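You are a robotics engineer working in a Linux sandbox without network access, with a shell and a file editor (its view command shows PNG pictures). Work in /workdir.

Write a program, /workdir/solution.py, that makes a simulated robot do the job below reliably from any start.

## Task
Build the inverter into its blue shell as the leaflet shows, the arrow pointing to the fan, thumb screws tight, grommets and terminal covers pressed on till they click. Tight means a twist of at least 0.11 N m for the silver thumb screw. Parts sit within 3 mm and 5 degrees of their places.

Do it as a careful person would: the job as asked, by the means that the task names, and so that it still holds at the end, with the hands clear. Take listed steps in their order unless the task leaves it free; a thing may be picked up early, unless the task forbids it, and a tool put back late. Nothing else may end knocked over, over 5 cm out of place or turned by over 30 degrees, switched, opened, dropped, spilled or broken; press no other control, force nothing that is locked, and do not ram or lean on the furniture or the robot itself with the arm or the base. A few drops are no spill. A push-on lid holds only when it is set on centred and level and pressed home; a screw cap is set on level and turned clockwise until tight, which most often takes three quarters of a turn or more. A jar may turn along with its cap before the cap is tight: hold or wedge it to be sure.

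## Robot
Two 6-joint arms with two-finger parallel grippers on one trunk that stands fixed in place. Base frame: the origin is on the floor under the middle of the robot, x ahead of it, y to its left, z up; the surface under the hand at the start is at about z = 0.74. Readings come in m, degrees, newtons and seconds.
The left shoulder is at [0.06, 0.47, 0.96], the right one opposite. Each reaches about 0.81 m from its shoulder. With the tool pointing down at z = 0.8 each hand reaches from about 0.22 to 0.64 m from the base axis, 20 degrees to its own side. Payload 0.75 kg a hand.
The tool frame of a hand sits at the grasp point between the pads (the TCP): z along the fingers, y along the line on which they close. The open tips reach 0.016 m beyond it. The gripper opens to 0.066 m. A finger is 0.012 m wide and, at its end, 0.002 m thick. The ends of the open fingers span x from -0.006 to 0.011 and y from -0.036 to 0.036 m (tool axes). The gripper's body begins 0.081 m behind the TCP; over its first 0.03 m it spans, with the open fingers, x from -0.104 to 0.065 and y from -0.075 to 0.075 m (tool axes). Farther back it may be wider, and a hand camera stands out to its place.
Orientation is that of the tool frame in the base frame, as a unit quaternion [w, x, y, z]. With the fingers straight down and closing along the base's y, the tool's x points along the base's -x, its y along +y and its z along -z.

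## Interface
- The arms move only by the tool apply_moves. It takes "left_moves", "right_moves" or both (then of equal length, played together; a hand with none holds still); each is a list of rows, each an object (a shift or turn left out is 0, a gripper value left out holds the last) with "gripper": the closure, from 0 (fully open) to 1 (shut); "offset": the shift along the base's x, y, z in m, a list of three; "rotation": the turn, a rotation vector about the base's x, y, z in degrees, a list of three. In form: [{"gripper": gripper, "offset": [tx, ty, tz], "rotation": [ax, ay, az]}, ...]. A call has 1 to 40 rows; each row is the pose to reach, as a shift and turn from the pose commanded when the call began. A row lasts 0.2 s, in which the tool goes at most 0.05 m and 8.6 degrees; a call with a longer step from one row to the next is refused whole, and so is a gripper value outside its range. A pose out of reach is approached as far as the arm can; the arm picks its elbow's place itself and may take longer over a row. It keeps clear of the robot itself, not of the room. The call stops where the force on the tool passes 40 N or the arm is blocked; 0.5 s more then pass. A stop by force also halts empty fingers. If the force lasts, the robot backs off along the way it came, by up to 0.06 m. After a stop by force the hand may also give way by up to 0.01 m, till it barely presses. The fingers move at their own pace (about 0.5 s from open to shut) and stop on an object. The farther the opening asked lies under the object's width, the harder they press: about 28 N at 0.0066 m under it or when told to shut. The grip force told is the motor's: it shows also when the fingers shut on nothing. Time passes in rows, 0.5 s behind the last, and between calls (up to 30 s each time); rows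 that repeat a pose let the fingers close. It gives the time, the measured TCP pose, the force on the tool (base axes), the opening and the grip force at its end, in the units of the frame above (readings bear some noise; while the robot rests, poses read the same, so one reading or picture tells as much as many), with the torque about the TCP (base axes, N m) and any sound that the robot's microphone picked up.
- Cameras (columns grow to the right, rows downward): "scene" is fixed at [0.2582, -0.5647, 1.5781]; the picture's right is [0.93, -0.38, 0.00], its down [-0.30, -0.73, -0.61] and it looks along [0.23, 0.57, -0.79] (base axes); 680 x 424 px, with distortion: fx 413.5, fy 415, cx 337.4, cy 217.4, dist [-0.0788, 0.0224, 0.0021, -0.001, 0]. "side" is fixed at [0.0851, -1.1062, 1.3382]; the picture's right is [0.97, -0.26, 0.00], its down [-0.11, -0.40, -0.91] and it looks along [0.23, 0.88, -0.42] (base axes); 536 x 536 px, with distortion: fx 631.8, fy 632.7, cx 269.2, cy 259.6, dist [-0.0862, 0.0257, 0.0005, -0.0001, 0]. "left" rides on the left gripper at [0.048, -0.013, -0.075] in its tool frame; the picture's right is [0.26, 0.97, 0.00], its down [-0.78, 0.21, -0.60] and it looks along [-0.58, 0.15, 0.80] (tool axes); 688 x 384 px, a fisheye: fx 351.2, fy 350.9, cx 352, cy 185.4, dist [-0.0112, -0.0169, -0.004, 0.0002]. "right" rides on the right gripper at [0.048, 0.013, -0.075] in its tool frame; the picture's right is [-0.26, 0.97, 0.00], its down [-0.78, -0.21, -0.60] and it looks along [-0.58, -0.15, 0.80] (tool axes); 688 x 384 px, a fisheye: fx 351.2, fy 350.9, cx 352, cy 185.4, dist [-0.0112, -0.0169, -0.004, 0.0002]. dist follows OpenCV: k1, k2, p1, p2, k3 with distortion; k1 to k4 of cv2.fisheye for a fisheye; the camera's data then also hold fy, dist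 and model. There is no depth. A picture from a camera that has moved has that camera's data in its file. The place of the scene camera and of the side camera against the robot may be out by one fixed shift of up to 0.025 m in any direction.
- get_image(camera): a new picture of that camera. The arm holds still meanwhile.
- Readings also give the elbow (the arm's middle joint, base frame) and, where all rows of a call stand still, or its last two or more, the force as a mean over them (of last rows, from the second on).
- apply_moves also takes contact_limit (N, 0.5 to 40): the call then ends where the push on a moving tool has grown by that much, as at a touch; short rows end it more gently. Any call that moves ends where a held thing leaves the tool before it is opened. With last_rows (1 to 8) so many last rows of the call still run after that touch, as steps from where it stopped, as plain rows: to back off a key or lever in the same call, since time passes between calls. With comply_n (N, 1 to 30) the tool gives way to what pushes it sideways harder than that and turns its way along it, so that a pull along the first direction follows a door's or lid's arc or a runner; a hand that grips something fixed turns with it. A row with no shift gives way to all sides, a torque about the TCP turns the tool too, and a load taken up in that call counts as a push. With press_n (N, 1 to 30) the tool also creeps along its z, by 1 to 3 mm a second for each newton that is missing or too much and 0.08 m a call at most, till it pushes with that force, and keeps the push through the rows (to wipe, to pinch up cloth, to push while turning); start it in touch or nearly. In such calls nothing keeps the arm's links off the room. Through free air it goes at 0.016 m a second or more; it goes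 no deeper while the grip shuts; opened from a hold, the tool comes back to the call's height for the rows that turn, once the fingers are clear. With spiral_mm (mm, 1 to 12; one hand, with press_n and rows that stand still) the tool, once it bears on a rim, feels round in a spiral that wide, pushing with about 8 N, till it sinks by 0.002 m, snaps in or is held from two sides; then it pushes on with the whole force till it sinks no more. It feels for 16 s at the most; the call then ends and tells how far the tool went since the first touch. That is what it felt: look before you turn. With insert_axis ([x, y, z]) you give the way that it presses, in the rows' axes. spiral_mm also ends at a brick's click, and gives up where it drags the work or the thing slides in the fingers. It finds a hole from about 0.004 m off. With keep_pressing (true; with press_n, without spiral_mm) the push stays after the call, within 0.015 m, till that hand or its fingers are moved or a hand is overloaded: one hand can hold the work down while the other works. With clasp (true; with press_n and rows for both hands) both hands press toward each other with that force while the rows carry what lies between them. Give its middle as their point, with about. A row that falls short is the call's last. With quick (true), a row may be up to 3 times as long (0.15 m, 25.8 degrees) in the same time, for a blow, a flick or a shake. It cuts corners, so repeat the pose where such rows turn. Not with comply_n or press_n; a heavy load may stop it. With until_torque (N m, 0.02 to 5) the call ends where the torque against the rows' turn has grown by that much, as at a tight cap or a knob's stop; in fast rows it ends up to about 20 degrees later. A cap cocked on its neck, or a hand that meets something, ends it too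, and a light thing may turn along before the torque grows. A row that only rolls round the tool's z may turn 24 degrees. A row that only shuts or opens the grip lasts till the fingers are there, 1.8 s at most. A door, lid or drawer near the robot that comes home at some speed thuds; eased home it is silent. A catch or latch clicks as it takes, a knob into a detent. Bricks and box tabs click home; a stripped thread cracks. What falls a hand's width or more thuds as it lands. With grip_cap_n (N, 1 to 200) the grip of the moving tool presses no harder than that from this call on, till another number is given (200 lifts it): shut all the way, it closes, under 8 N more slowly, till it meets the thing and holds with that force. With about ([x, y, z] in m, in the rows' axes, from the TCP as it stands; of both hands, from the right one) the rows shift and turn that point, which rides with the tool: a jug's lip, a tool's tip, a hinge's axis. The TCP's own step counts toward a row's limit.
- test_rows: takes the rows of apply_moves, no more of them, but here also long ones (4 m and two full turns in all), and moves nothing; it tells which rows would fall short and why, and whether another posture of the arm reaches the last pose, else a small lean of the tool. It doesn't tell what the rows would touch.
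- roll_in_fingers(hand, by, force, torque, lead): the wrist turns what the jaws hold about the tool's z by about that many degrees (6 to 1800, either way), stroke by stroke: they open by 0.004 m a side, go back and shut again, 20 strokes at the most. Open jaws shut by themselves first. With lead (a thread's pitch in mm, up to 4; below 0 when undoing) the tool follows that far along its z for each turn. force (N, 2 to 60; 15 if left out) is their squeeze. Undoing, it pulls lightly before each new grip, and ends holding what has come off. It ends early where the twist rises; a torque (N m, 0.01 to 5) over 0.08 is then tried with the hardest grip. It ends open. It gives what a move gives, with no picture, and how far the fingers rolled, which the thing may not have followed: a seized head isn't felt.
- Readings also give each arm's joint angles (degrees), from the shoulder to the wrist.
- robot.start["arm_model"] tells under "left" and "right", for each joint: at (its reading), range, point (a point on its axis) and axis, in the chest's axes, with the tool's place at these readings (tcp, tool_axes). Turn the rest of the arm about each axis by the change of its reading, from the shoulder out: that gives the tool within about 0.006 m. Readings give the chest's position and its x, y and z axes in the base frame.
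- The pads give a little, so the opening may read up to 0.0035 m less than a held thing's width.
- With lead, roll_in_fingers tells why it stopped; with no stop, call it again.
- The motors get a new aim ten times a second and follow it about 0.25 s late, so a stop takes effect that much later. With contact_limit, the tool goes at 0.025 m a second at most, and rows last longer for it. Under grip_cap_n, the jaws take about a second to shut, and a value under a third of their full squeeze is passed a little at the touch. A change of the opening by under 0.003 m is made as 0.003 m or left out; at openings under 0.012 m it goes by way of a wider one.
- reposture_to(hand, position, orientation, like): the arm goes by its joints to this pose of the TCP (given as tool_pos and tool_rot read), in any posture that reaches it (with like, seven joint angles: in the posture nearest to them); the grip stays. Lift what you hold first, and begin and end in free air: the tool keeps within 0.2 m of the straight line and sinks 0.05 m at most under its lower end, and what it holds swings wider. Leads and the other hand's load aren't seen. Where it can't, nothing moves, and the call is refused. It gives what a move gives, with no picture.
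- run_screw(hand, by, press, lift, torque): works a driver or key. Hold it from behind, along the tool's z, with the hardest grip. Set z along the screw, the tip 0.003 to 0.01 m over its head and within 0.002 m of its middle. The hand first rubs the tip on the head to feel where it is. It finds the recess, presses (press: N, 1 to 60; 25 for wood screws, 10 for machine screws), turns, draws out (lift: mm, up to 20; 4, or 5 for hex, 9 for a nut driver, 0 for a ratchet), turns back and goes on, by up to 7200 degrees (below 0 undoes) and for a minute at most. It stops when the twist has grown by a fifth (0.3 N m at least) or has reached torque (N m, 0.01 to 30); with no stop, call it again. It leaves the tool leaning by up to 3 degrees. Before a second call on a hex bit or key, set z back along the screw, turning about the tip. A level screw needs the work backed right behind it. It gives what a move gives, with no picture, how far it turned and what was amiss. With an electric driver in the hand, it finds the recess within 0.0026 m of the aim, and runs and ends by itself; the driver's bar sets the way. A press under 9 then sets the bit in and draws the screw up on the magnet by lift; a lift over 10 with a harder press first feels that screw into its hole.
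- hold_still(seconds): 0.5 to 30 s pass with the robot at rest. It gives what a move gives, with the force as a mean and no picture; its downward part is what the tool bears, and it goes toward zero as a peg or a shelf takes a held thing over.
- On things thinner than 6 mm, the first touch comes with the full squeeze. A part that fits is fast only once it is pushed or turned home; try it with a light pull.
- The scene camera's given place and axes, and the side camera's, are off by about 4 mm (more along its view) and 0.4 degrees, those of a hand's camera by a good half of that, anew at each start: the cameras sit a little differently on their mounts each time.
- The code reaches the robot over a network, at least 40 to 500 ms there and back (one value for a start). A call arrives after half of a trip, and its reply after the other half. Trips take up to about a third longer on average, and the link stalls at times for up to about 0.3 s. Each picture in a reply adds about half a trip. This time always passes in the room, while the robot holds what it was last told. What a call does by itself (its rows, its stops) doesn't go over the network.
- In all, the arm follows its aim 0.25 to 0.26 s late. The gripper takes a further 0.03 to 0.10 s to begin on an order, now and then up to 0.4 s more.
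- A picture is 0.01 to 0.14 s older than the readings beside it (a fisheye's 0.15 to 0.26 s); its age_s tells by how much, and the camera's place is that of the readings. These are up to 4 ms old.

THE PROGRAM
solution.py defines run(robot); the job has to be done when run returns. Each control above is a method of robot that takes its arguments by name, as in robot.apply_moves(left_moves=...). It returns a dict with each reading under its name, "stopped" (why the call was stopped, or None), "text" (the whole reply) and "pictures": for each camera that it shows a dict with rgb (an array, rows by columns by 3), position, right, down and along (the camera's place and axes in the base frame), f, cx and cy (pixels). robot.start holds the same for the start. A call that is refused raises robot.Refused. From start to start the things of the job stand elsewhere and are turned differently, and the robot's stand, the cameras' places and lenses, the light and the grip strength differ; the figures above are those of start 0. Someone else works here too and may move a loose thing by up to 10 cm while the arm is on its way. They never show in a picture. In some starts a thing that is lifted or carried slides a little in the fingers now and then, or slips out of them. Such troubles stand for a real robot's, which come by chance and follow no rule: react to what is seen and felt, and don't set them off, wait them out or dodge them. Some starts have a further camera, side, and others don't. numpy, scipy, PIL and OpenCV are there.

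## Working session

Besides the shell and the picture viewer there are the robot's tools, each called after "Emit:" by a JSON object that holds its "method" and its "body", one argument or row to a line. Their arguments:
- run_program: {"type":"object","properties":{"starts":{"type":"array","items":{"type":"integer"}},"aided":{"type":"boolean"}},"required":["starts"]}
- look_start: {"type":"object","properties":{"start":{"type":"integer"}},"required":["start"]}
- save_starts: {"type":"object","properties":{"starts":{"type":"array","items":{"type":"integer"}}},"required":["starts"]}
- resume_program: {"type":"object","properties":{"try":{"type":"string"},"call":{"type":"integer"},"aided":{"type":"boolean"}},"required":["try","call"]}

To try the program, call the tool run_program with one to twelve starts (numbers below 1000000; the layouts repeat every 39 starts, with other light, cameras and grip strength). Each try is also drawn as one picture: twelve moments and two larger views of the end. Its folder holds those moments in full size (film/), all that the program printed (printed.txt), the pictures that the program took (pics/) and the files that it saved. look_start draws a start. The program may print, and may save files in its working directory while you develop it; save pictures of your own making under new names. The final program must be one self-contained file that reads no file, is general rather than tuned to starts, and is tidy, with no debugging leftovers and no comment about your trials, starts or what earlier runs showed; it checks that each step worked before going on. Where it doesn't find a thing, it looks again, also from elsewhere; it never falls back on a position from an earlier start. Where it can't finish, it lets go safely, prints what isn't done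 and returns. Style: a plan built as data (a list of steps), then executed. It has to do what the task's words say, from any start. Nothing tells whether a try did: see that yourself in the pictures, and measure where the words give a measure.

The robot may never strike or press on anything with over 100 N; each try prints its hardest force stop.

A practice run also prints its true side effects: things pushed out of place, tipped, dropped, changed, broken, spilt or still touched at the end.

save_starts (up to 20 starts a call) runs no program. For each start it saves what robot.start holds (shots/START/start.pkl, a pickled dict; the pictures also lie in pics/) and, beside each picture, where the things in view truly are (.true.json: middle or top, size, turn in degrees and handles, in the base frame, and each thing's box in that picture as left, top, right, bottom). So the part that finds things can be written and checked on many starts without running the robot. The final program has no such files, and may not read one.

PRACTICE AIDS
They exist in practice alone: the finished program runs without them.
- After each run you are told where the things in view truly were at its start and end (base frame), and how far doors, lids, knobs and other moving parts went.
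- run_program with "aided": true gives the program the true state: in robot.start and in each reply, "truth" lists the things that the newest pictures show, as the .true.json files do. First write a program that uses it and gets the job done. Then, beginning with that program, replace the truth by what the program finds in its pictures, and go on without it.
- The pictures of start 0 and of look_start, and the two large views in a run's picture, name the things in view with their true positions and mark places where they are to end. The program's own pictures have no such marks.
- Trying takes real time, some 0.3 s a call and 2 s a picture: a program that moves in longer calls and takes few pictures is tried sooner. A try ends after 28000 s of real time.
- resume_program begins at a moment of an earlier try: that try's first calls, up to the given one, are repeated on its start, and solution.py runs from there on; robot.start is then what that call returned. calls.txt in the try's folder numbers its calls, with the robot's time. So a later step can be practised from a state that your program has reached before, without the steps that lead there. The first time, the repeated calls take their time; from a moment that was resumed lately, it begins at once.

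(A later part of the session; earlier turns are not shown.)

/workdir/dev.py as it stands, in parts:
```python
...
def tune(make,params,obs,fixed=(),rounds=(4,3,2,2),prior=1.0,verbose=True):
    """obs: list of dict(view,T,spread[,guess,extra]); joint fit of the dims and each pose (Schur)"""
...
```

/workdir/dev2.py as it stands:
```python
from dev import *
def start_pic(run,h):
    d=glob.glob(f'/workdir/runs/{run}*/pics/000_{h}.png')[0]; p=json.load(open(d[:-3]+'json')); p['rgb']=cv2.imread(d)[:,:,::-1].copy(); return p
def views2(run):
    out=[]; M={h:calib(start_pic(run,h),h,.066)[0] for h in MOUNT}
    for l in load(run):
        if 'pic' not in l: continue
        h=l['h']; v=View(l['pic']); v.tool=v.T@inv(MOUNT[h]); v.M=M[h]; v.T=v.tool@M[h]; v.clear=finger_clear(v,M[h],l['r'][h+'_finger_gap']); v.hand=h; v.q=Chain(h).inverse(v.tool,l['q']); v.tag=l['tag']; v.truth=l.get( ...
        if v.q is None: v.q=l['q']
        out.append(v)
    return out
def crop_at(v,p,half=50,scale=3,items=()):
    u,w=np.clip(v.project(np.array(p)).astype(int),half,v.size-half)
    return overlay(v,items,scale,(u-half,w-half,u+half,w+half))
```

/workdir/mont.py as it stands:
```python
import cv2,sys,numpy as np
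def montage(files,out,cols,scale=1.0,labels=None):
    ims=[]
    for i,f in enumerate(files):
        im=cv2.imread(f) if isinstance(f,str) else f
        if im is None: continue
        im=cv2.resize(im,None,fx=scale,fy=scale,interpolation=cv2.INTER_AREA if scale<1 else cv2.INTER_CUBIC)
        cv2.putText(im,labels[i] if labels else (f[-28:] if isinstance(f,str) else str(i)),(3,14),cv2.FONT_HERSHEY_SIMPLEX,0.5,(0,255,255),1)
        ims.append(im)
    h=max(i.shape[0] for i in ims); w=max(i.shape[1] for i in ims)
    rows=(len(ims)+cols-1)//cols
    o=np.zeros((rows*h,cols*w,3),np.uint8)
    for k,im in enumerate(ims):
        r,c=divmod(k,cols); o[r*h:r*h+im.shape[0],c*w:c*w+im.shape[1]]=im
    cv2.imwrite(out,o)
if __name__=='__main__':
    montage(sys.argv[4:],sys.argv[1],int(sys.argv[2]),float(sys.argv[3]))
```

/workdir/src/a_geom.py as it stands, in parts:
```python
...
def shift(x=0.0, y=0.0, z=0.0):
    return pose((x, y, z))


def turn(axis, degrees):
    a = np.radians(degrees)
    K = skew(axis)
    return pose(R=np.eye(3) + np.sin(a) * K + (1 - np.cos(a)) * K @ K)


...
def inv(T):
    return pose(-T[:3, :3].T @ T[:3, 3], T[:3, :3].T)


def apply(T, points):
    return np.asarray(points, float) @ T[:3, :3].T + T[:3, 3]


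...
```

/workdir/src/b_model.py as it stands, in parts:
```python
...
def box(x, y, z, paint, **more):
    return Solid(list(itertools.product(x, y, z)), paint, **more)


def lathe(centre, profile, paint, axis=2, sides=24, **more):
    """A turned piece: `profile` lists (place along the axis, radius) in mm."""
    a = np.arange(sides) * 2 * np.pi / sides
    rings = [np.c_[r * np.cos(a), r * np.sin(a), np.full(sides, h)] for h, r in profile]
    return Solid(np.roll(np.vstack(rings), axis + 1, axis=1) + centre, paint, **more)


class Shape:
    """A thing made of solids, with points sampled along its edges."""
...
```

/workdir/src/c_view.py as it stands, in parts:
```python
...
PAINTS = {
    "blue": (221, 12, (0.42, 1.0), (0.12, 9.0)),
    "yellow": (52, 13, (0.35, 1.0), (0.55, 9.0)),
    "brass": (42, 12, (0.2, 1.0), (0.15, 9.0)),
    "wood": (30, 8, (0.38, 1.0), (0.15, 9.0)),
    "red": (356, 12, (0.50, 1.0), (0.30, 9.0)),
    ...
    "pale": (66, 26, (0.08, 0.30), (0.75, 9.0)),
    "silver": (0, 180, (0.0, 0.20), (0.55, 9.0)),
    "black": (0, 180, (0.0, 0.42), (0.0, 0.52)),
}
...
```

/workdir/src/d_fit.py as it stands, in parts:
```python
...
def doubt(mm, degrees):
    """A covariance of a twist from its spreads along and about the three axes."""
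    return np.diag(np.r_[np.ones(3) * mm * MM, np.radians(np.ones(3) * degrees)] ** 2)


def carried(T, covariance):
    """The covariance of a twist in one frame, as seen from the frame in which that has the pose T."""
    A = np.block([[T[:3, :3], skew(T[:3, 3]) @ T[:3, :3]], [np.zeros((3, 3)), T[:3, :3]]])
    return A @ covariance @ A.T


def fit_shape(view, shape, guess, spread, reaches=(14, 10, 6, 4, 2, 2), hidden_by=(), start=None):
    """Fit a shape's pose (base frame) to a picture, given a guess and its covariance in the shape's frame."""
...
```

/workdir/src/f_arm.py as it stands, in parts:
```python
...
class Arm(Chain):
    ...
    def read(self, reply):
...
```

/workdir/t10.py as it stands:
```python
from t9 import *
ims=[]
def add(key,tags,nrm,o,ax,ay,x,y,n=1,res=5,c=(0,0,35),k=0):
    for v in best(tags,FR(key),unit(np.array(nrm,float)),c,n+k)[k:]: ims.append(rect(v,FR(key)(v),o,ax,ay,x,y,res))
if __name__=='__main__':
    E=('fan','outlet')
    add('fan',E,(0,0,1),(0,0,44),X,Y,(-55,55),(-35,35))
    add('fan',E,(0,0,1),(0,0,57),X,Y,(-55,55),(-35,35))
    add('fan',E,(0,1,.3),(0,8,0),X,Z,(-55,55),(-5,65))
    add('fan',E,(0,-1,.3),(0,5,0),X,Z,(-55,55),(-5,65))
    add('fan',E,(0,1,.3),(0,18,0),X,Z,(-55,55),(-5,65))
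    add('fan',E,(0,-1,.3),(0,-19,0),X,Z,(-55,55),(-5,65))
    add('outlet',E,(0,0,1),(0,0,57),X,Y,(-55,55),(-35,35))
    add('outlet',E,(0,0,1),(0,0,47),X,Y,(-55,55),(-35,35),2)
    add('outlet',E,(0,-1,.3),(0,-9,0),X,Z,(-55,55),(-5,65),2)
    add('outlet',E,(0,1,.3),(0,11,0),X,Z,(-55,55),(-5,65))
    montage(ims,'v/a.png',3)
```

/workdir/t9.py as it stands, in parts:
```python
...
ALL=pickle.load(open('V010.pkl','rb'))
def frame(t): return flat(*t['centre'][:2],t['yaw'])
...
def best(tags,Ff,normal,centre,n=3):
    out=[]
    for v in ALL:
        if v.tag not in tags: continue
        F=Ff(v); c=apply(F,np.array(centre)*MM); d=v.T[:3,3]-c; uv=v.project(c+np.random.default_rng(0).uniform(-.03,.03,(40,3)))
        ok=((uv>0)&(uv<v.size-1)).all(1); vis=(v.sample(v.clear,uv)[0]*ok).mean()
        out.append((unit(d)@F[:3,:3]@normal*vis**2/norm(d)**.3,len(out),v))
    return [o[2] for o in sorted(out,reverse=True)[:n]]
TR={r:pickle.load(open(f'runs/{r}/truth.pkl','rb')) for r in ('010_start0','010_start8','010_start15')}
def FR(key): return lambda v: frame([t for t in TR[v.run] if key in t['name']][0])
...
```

View /workdir/v/a.png

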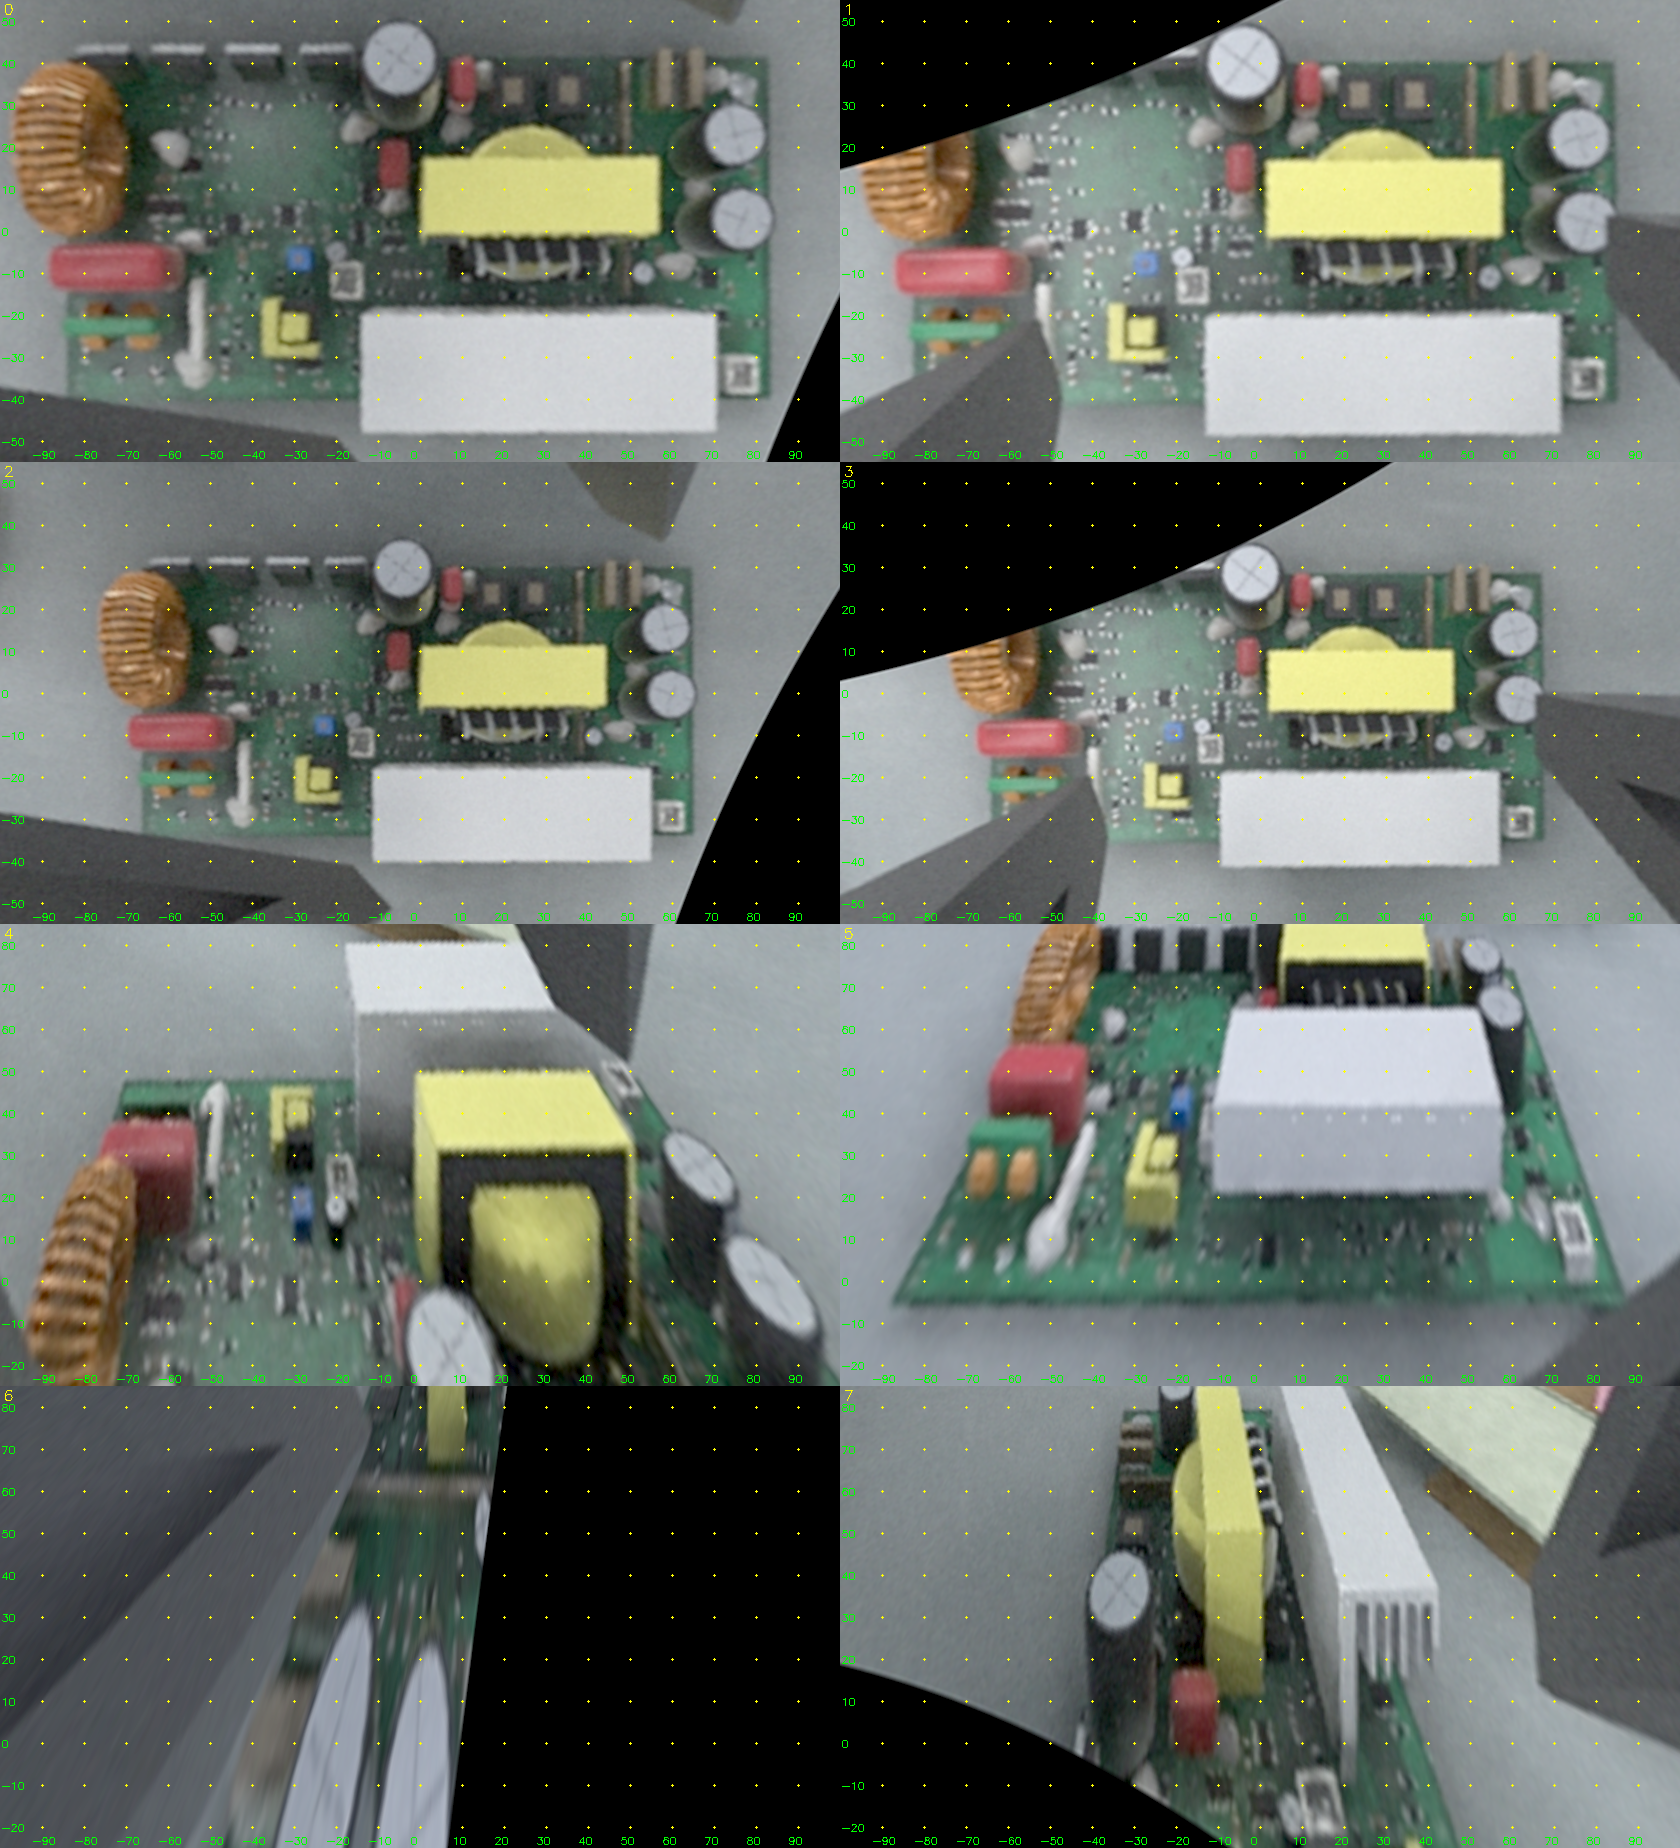

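```bash
cd /workdir; cat > t11.py <<'E'
from t10 import *
B=('upper',)
k=dict(res=3.4,c=(0,0,25)); W=(-135,135)
add('upper',B,(0,0,1),(0,0,30),X,Y,W,(-55,55),1,**k)
add('upper',B,(0,0,1),(0,0,42),X,Y,W,(-55,55),1,**k)
add('upper',B,(0,1,.3),(0,46,0),X,Z,W,(-25,85),1,**k)
add('upper',B,(1,0,.3),(118,0,0),Y,Z,W,(-25,85),1,res=3.4,c=(110,0,20))
B=('liner','pad')
add('liner',B,(0,0,1),(0,0,4),X,Y,W,(-5,115),1,res=3.4,c=(0,50,10))
add('liner',B,(0,0,1),(0,0,17),X,Y,W,(-55,55),1,**k)
ims+= [crop_at(v,apply(FR('liner')(v),[0,.06,.01]),150,1.36) for v in ALL if v.tag=='pad' and v.run=='010_start15'][:2]
ims=ims[:6]+[np.hstack([crop_at(v,apply(FR('liner')(v),[0,.08,.01]),100,2) for v in ALL if v.tag=='pad' and v.run=='010_start15'][a:a+2]) for a in (0,2)]
ims+=[np.hstack([crop_at(v,apply(FR('liner')(v),[0,.0,.01]),150,1.36) for v in best(B+('board','lower'),FR('liner'),np.array(n),(0,0,10),2)]) for n in ((1,0,0),(0,-1,0))]
montage(ims,'v/a.png',2)
E
python t11.py
```

```text
(no output)
```

View /workdir/v/a.png

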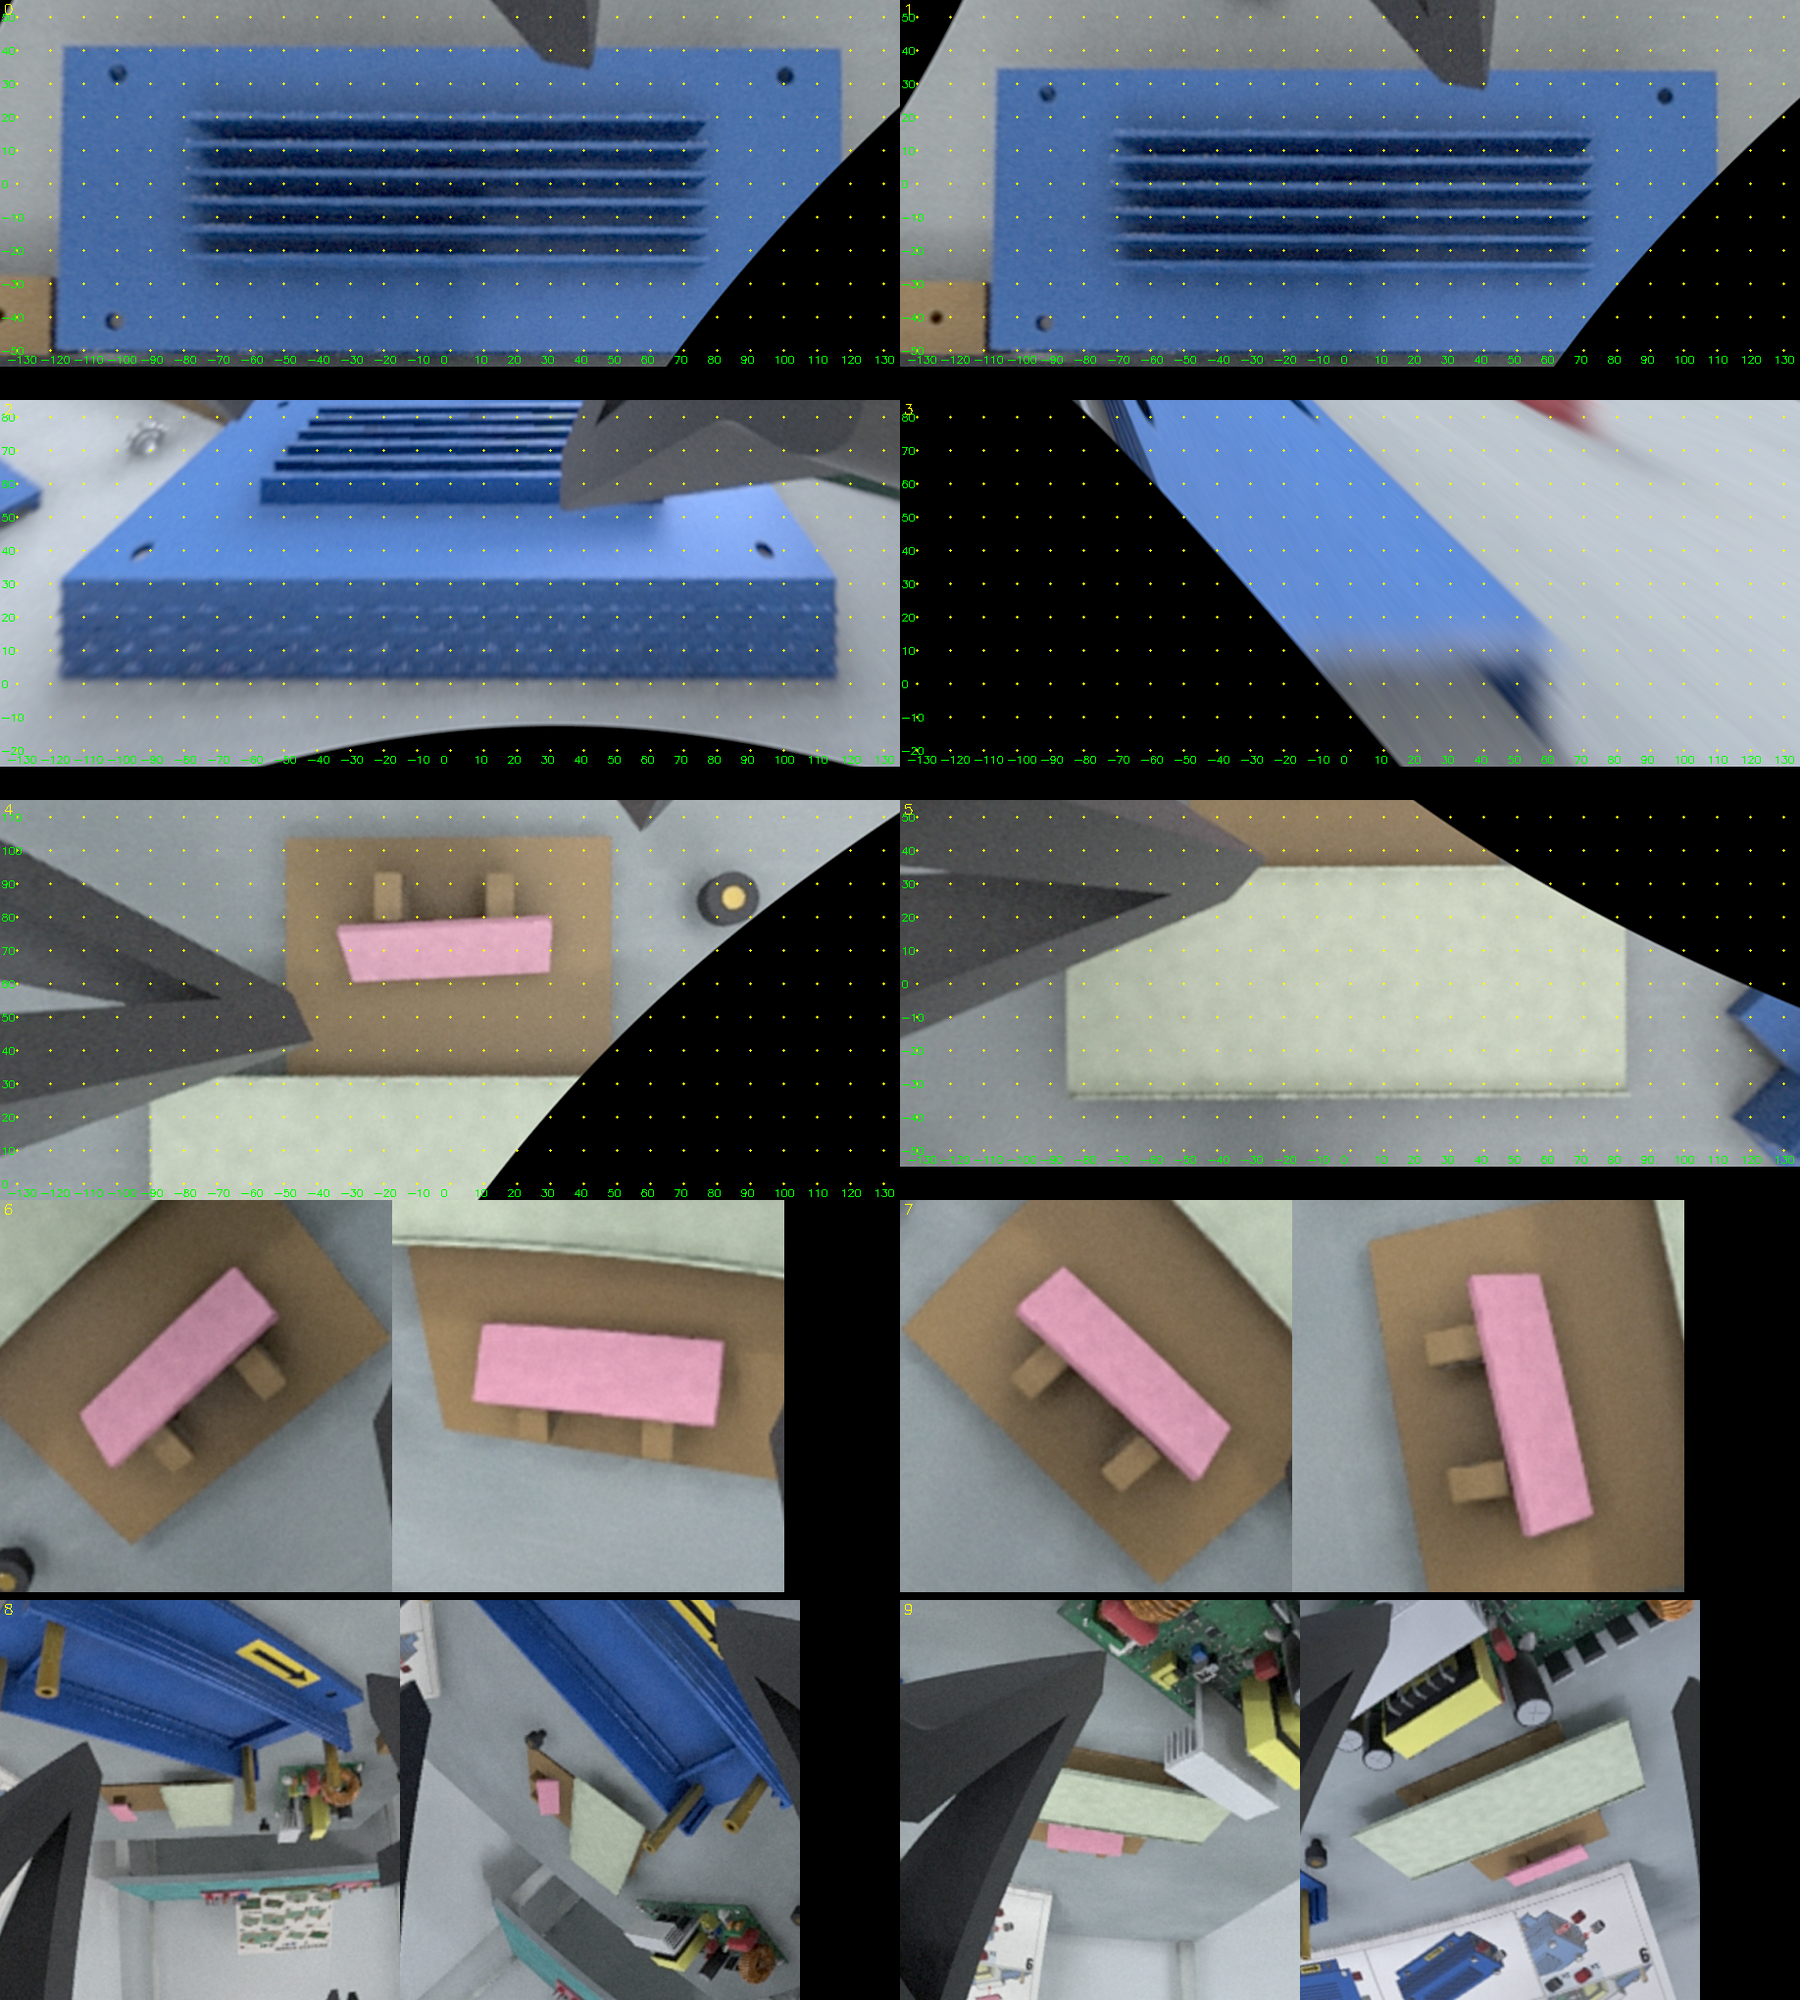

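```bash
cd /workdir; python - <<'E'
import re
s=open('src/c_view.py').read()
s=s.replace('''    "silver": (0, 180, (0.0, 0.20), (0.55, 9.0)),
''','''    "silver": (0, 180, (0.0, 0.30), (0.3, 9.0)),
    "white": (0, 180, (0.0, 0.20), (1.05, 9.0)),
    "copper": (26, 8, (0.40, 1.0), (0.3, 9.0)),
''')
open('src/c_view.py','w').write(s)
E
cat > mk.py <<'E'
from t9 import *
Q=list(itertools.product((1,-1),repeat=2))
def fan(w,h,t,fw,fd,f0,f1,tx,tz,tr,tl,nr,nl):
    s=[box((-w,w),(-t,t),(0,h),'black'),box((-fw,fw),(t,fd),(f0,f1),'black'),lathe((0,0,22),[(-2.2,18),(-t,18)],'grille',axis=1,sides=12,drawn=False)]
    for a,p in ((1,'red'),(-1,'black')):
        s+=[lathe((a*tx,0,tz),[(-t,tr+.3),(-tl+1.5,tr),(-tl,tr-1.5)],p,axis=1,sides=16,crease=60),lathe((a*tx,0,tz),[(t,nr),(nl,nr)],'brass',axis=1,sides=8,crease=60)]
    return Shape(s,1.5)
Pfan=dict(w=42.5,h=55,t=.9,fw=19,fd=13,f0=3,f1=41,tx=27.5,tz=39,tr=6.6,tl=24,nr=3.9,nl=8)
def outlet(w,h,t,a0,a1,b0,b1,d,z0,z1,e0,e1,ed,ez0,ez1,s0,s1,sz0,sz1,sd,si):
    return Shape([box((-w,w),(-t,t),(0,h),'black'),box((a0,a1),(t,d),(z0,z1),'black'),box((b0,b1),(t,d),(z0,z1),'black'),box((e0,e1),(-ed,-t),(ez0,ez1),'black'),
        box((s0,s1),(-sd,-t),(sz0,sz1),'red'),box((s0-.5,s1+.5),(t,si),(sz0,sz1),'black')],1.5)
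Poutlet=dict(w=42.5,h=55,t=.9,a0=-31,a1=-9.5,b0=-3.5,b1=18,d=18,z0=9,z1=44,e0=-34,e1=21,ed=4.8,ez0=3,ez1=51,s0=23,s1=30.5,sz0=28,sz1=43,sd=4,si=5)
def board(L,W,z0,z1,h0,h1,hy0,hy1,hz,hb,t0,t1,ty0,ty1,tz,cx,cy,cr,cz,dx,dy0,dy1,dr,dz,ox,oy,oz,orr,ow,r0,r1,ry0,ry1,rz):
    s=[box((-L,L),(-W,W),(z0,z1),'green'),box((h0,h1),(hy0,hy1),(hb,hz),'white'),box((h0,h1),(hy0,hy0+3),(z1,hb),'white',drawn=False),
       box((t0,t1),(ty0,ty1),(tz-.3,tz),'yellow'),box((t0,t0+.3),(ty0,ty1),(7,tz),'yellow'),box((t1-.3,t1),(ty0,ty1),(7,tz),'yellow'),box((t0+.3,t1-.3),(ty0,ty1),(z1,tz-.3),'black',drawn=False),
       box((t0+9,t1-9),(ty0-7,ty1+8),(10,tz-8),'mixed',drawn=False),
       lathe((ox,oy,oz),[(-ow,orr-4),(-ow+4,orr),(ow-4,orr),(ow,orr-4)],'copper',axis=0,sides=14,crease=90),
       box((r0,r1),(ry0,ry1),(z1,rz),'red'),box((16,74),(-41,-36),(z1,22),'mixed',drawn=False)]
    for x,y,r,z in ((cx,cy,cr,cz),(dx,dy0,dr,dz),(dx,dy1,dr,dz)):
        s+=[lathe((x,y,0),[(z1,r+.6),(z-.1,r+.6)],'black',sides=12,drawn=False),lathe((x,y,0),[(z-.1,r),(z,r)],'white',sides=12)]
    return Shape(s,2.0)
Pboard=dict(L=84,W=41,z0=1.5,z1=3.1,h0=-56,h1=10,hy0=17.5,hy1=40,hz=47,hb=33,t0=-45.5,t1=-1.5,ty0=-11,ty1=3,tz=46,cx=3,cy=-31,cr=6.5,cz=36,dx=-65,dy0=-18,dy1=-1,dr=5.3,dz=34,ox=74,oy=-17,oz=21,orr=17.5,ow=9.5,r0=53,r1=77,ry0=3,ry1=12,rz=22)
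def upper(L,W,H,fx,fy,fz,hx,hy,hr):
    s=[box((-L,L),(-W,W),(H-2,H),'blue')]
    for a in (1,-1): s+=[box((-L,L),(a*43,a*W),(0,H-2),'blue'),box((-fx,fx),(a*(fy-1.6),a*fy),(H,fz),'blue')]
    s+=[box((-fx,fx),(y-.8,y+.8),(H,fz),'blue') for y in (-12,-4,4,12)]
    s+=[lathe((a*hx,b*hy,0),[(H,hr),(H+.1,hr)],'hole',sides=12) for a,b in Q]
    return Shape(s,2.0)
Pupper=dict(L=118,W=46,H=30,fx=73,fy=20.8,fz=42,hx=101,hy=37.5,hr=2.5)
def liner(L,W,t,h,lt):
    return Shape([box((-L,L),(-W,W),(0,t),'pale')]+[box((-L,L),(a*(W-lt),a*W),(t,h),'pale') for a in (1,-1)],2.0)
Pliner=dict(L=83.5,W=34,t=.8,h=4,lt=.6)
def pad(L,W,t): return Shape([box((-L,L),(-W,W),(0,t),'pink')],1.5)
Ppad=dict(L=30,W=10,t=3)
def grommet(R,H,b,r,r0,br): return Shape([lathe((0,0,0),[(b,R),(H,R)],'black'),lathe((0,0,0),[(0,r0),(b,r)],'black',sides=12),lathe((0,0,0),[(H,br),(H+.2,br)],'brass',sides=16)],1.0)
Pgrommet=dict(R=7.5,H=17,b=8,r=3.6,r0=3.4,br=3.3)
def screw(R,H,b,cr,c,r): return Shape([lathe((0,0,0),[(b,R),(H,R)],'silver'),lathe((0,0,0),[(c,cr),(b,cr)],'silver',sides=12),lathe((0,0,0),[(0,r),(c,r)],'silver',sides=12)],.7)
Pscrew=dict(R=7.4,H=22,b=13,cr=3.5,c=10,r=1.5)
def cover(R,H): return Shape([lathe((0,0,0),[(0,R),(H,R)],'black')],1.0)
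Pcover=dict(R=9.4,H=19)
for p in ('hole','mixed','grille'): PAINTS[p]=(0,180,(0,1.0),(0,9.0))
def start_pose(key,t):
    F=frame(t)
    if key=='fan': return F@shift(0,.0055,.003)
    if key=='outlet': return F@shift(0,-.006,.003)
    if key=='board': return F@turn(Z,-90)
    if key in('liner','pad'): return F@shift(z=.016)
    if key=='grommet': return F@shift(z=t['foot_top_z'][0]-.74)
    return F
if __name__=='__main__':
  for key in sys.argv[1:]:
    make=globals()[key]; P=globals()['P'+key]; sh=make(**P); obs=[]
    for v in ALL:
        if v.tag!=key and not(key in('fan','outlet') and v.tag in('fan','outlet')): continue
        t=v.truth if v.tag==key else [t for t in TR[v.run] if key in t['name']][0]
        if key=='pad' and t['tilt']>5: continue
        S=start_pose(key,t); sp=carried(inv(S)@v.tool,doubt(2.5,.7)); hid=[]
        if key in('fan','outlet'):
            o={'fan':'outlet','outlet':'fan'}[key]; hid=[(globals()[o](**globals()['P'+o]),start_pose(o,[t for t in TR[v.run] if o in t['name']][0]))]; sp=sp+doubt(1,[3,.3,.3])
        f=fit_shape(v,sh,S,sp,(14,10,6,4,3,2),hid)
        if f.seen>25: obs.append(dict(view=v,T=f.T,guess=S,spread=sp,hid=hid,cover=f.cover))
    print(key,len(obs),np.array([o['cover'] for o in obs]))
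    fixed={'fan':('w','h'),'outlet':('w','h'),'board':('L','z1'),'upper':('L',),'liner':('L','t','lt'),'pad':('L',),'grommet':('R',),'cover':()}[key]
    P=tune(make,P,[o for o in obs if o['cover']>.2],fixed,rounds=(5,4,3,2,2,2)); sh=make(**P); pickle.dump(P,open(f'P{key}.pkl','wb')); pickle.dump(obs,open(f'obs_{key}.pkl','wb'))
    half={'fan':110,'outlet':110,'grommet':50,'cover':50,'pad':110}.get(key,190)
    montage([crop_at(o['view'],apply(o['T'],sh.corners.mean(0)),half,round(220/half,1),[(sh,o['T'])]) for o in obs[::max(1,len(obs)//4)][:4]],f'v/{key}.png',4)
E
time python mk.py fan outlet board upper liner pad grommet cover; python mont.py v/a.png 1 1 v/fan.png v/outlet.png v/board.png v/upper.png
```

```text
fan 72 [0.44 0.44 0.46 0.58 0.44 0.43 0.58 0.52 0.59 0.59 0.51 0.48 0.43 0.44 0.4  0.27 0.41 0.6  0.55 0.32 0.42 0.11 0.55 0.52 0.44 0.55 0.39 0.56 0.5  0.57 0.52 0.53 0.58 0.47 0.53 0.55 0.42 0.45 0.46
 0.48 0.44 0.44 0.65 0.6  0.36 0.5  0.59 0.67 0.45 0.59 0.63 0.59 0.43 0.58 0.56 0.65 0.51 0.61 0.47 0.7  0.4  0.42 0.65 0.54 0.52 0.54 0.48 0.56 0.31 0.5  0.6  0.53]
cover [0.4  0.5  0.66 0.78] t=1.03, fw=19.35, fd=14.37, f0=8.31(±0.9), f1=42.28, tx=27.10, tz=41.99, tr=6.79, tl=24.05, nr=4.32, nl=8.79
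outlet 70 [0.42 0.29 0.61 0.32 0.61 0.53 0.68 0.61 0.48 0.39 0.52 0.4  0.54 0.56 0.47 0.63 0.52 0.6  0.73 0.45 0.72 0.49 0.65 0.54 0.19 0.56 0.45 0.79 0.68 0.52 0.43 0.73 0.52 0.71 0.53 0.44 0.51 0.65 0.52
 0.6  0.52 0.67 0.53 0.42 0.44 0.49 0.6  0.35 0.32 0.41 0.47 0.58 0.65 0.54 0.36 0.46 0.66 0.56 0.24 0.46 0.46 0.4  0.5  0.63 0.51 0.56 0.61 0.53 0.47 0.51]
cover [0.26 0.39 0.58 0.76] t=0.96, a0=-30.80, a1=-9.39, b0=-3.74, b1=17.64, d=18.63, z0=5.28(±0.3), z1=45.88, e0=-33.11, e1=20.06, ed=5.47, ez0=2.74(±0.2), ez1=49.06, s0=22.56, s1=29.95, sz0=28.46(±0.3), sz1=45.37, sd=4.35, si=5.94
board 42 [0.46 0.29 0.4  0.42 0.42 0.36 0.31 0.29 0.28 0.39 0.44 0.35 0.53 0.41 0.58 0.45 0.41 0.44 0.35 0.37 0.37 0.25 0.35 0.33 0.29 0.51 0.38 0.31 0.34 0.39 0.32 0.35 0.2  0.34 0.26 0.31 0.48 0.47 0.49
 0.48 0.45 0.5 ]
cover [0.3  0.41 0.52 0.62] W=41.11, z0=2.93, h0=-54.94, h1=10.92, hy0=18.85, hy1=40.81, hz=47.51, hb=27.25(±0.3), t0=-44.42, t1=-0.73, ty0=-10.26, ty1=3.97, tz=47.42, cx=4.02, cy=-31.14, cr=7.01, cz=38.34, dx=-66.25, dy0=-17.45, dy1=-0.18, dr=5.74, dz=29.49, ox=74.51, oy=-15.72, oz=21.87, orr=18.22, ow=7.40, r0=55.67(±0.2), r1=78.93, ry0=4.95, ry1=13.84, rz=23.44(±0.2)
upper 36 [0.98 0.89 0.94 0.98 0.97 0.79 0.96 0.87 0.96 0.98 0.98 0.9  0.91 0.98 0.99 0.97 0.95 0.98 0.98 0.97 1.   0.99 0.99 0.56 0.94 0.86 0.99 0.95 1.   0.93 0.99 0.97 0.45 0.93 1.   0.99]
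cover [0.65 0.81 0.95 0.99] W=46.09, H=30.92, fx=76.85(±0.3), fy=46.13, fz=30.91, hx=101.05, hy=37.49, hr=2.58
liner 24 [0.86 0.75 0.85 0.88 0.99 0.9  0.96 0.75 0.83 0.83 0.83 0.81 0.85 0.94 0.8  0.75 0.77 0.8  0.93 0.9  0.94 0.86 0.79 0.86]
cover [0.77 0.79 0.88 0.95] W=35.06, h=0.85
pad 10 [0.81 1.   0.98 0.85 0.99 0.95 0.96 0.9  0.98 1.  ]
cover [0.86 0.88 0.95 1.  ] W=10.02, t=1.83(±0.2)
grommet 24 [0.98 0.98 0.96 0.98 0.97 0.79 0.97 0.94 0.94 0.73 0.96 0.99 0.96 0.93 1.   1.   0.98 0.98 0.77 0.97 0.98 0.79 0.88 0.84]
cover [0.77 0.88 0.97 0.99] H=14.58(±0.5), b=6.18(±0.6), r=3.60(±5.0), r0=4.34(±0.4), br=3.05
cover 4 [0.98 0.97 0.99 0.85]
cover [0.97 0.97 0.98 0.99] R=9.39, H=17.70(±0.5)
real	0m31.795s
user	0m29.837s
sys	0m1.972s
```

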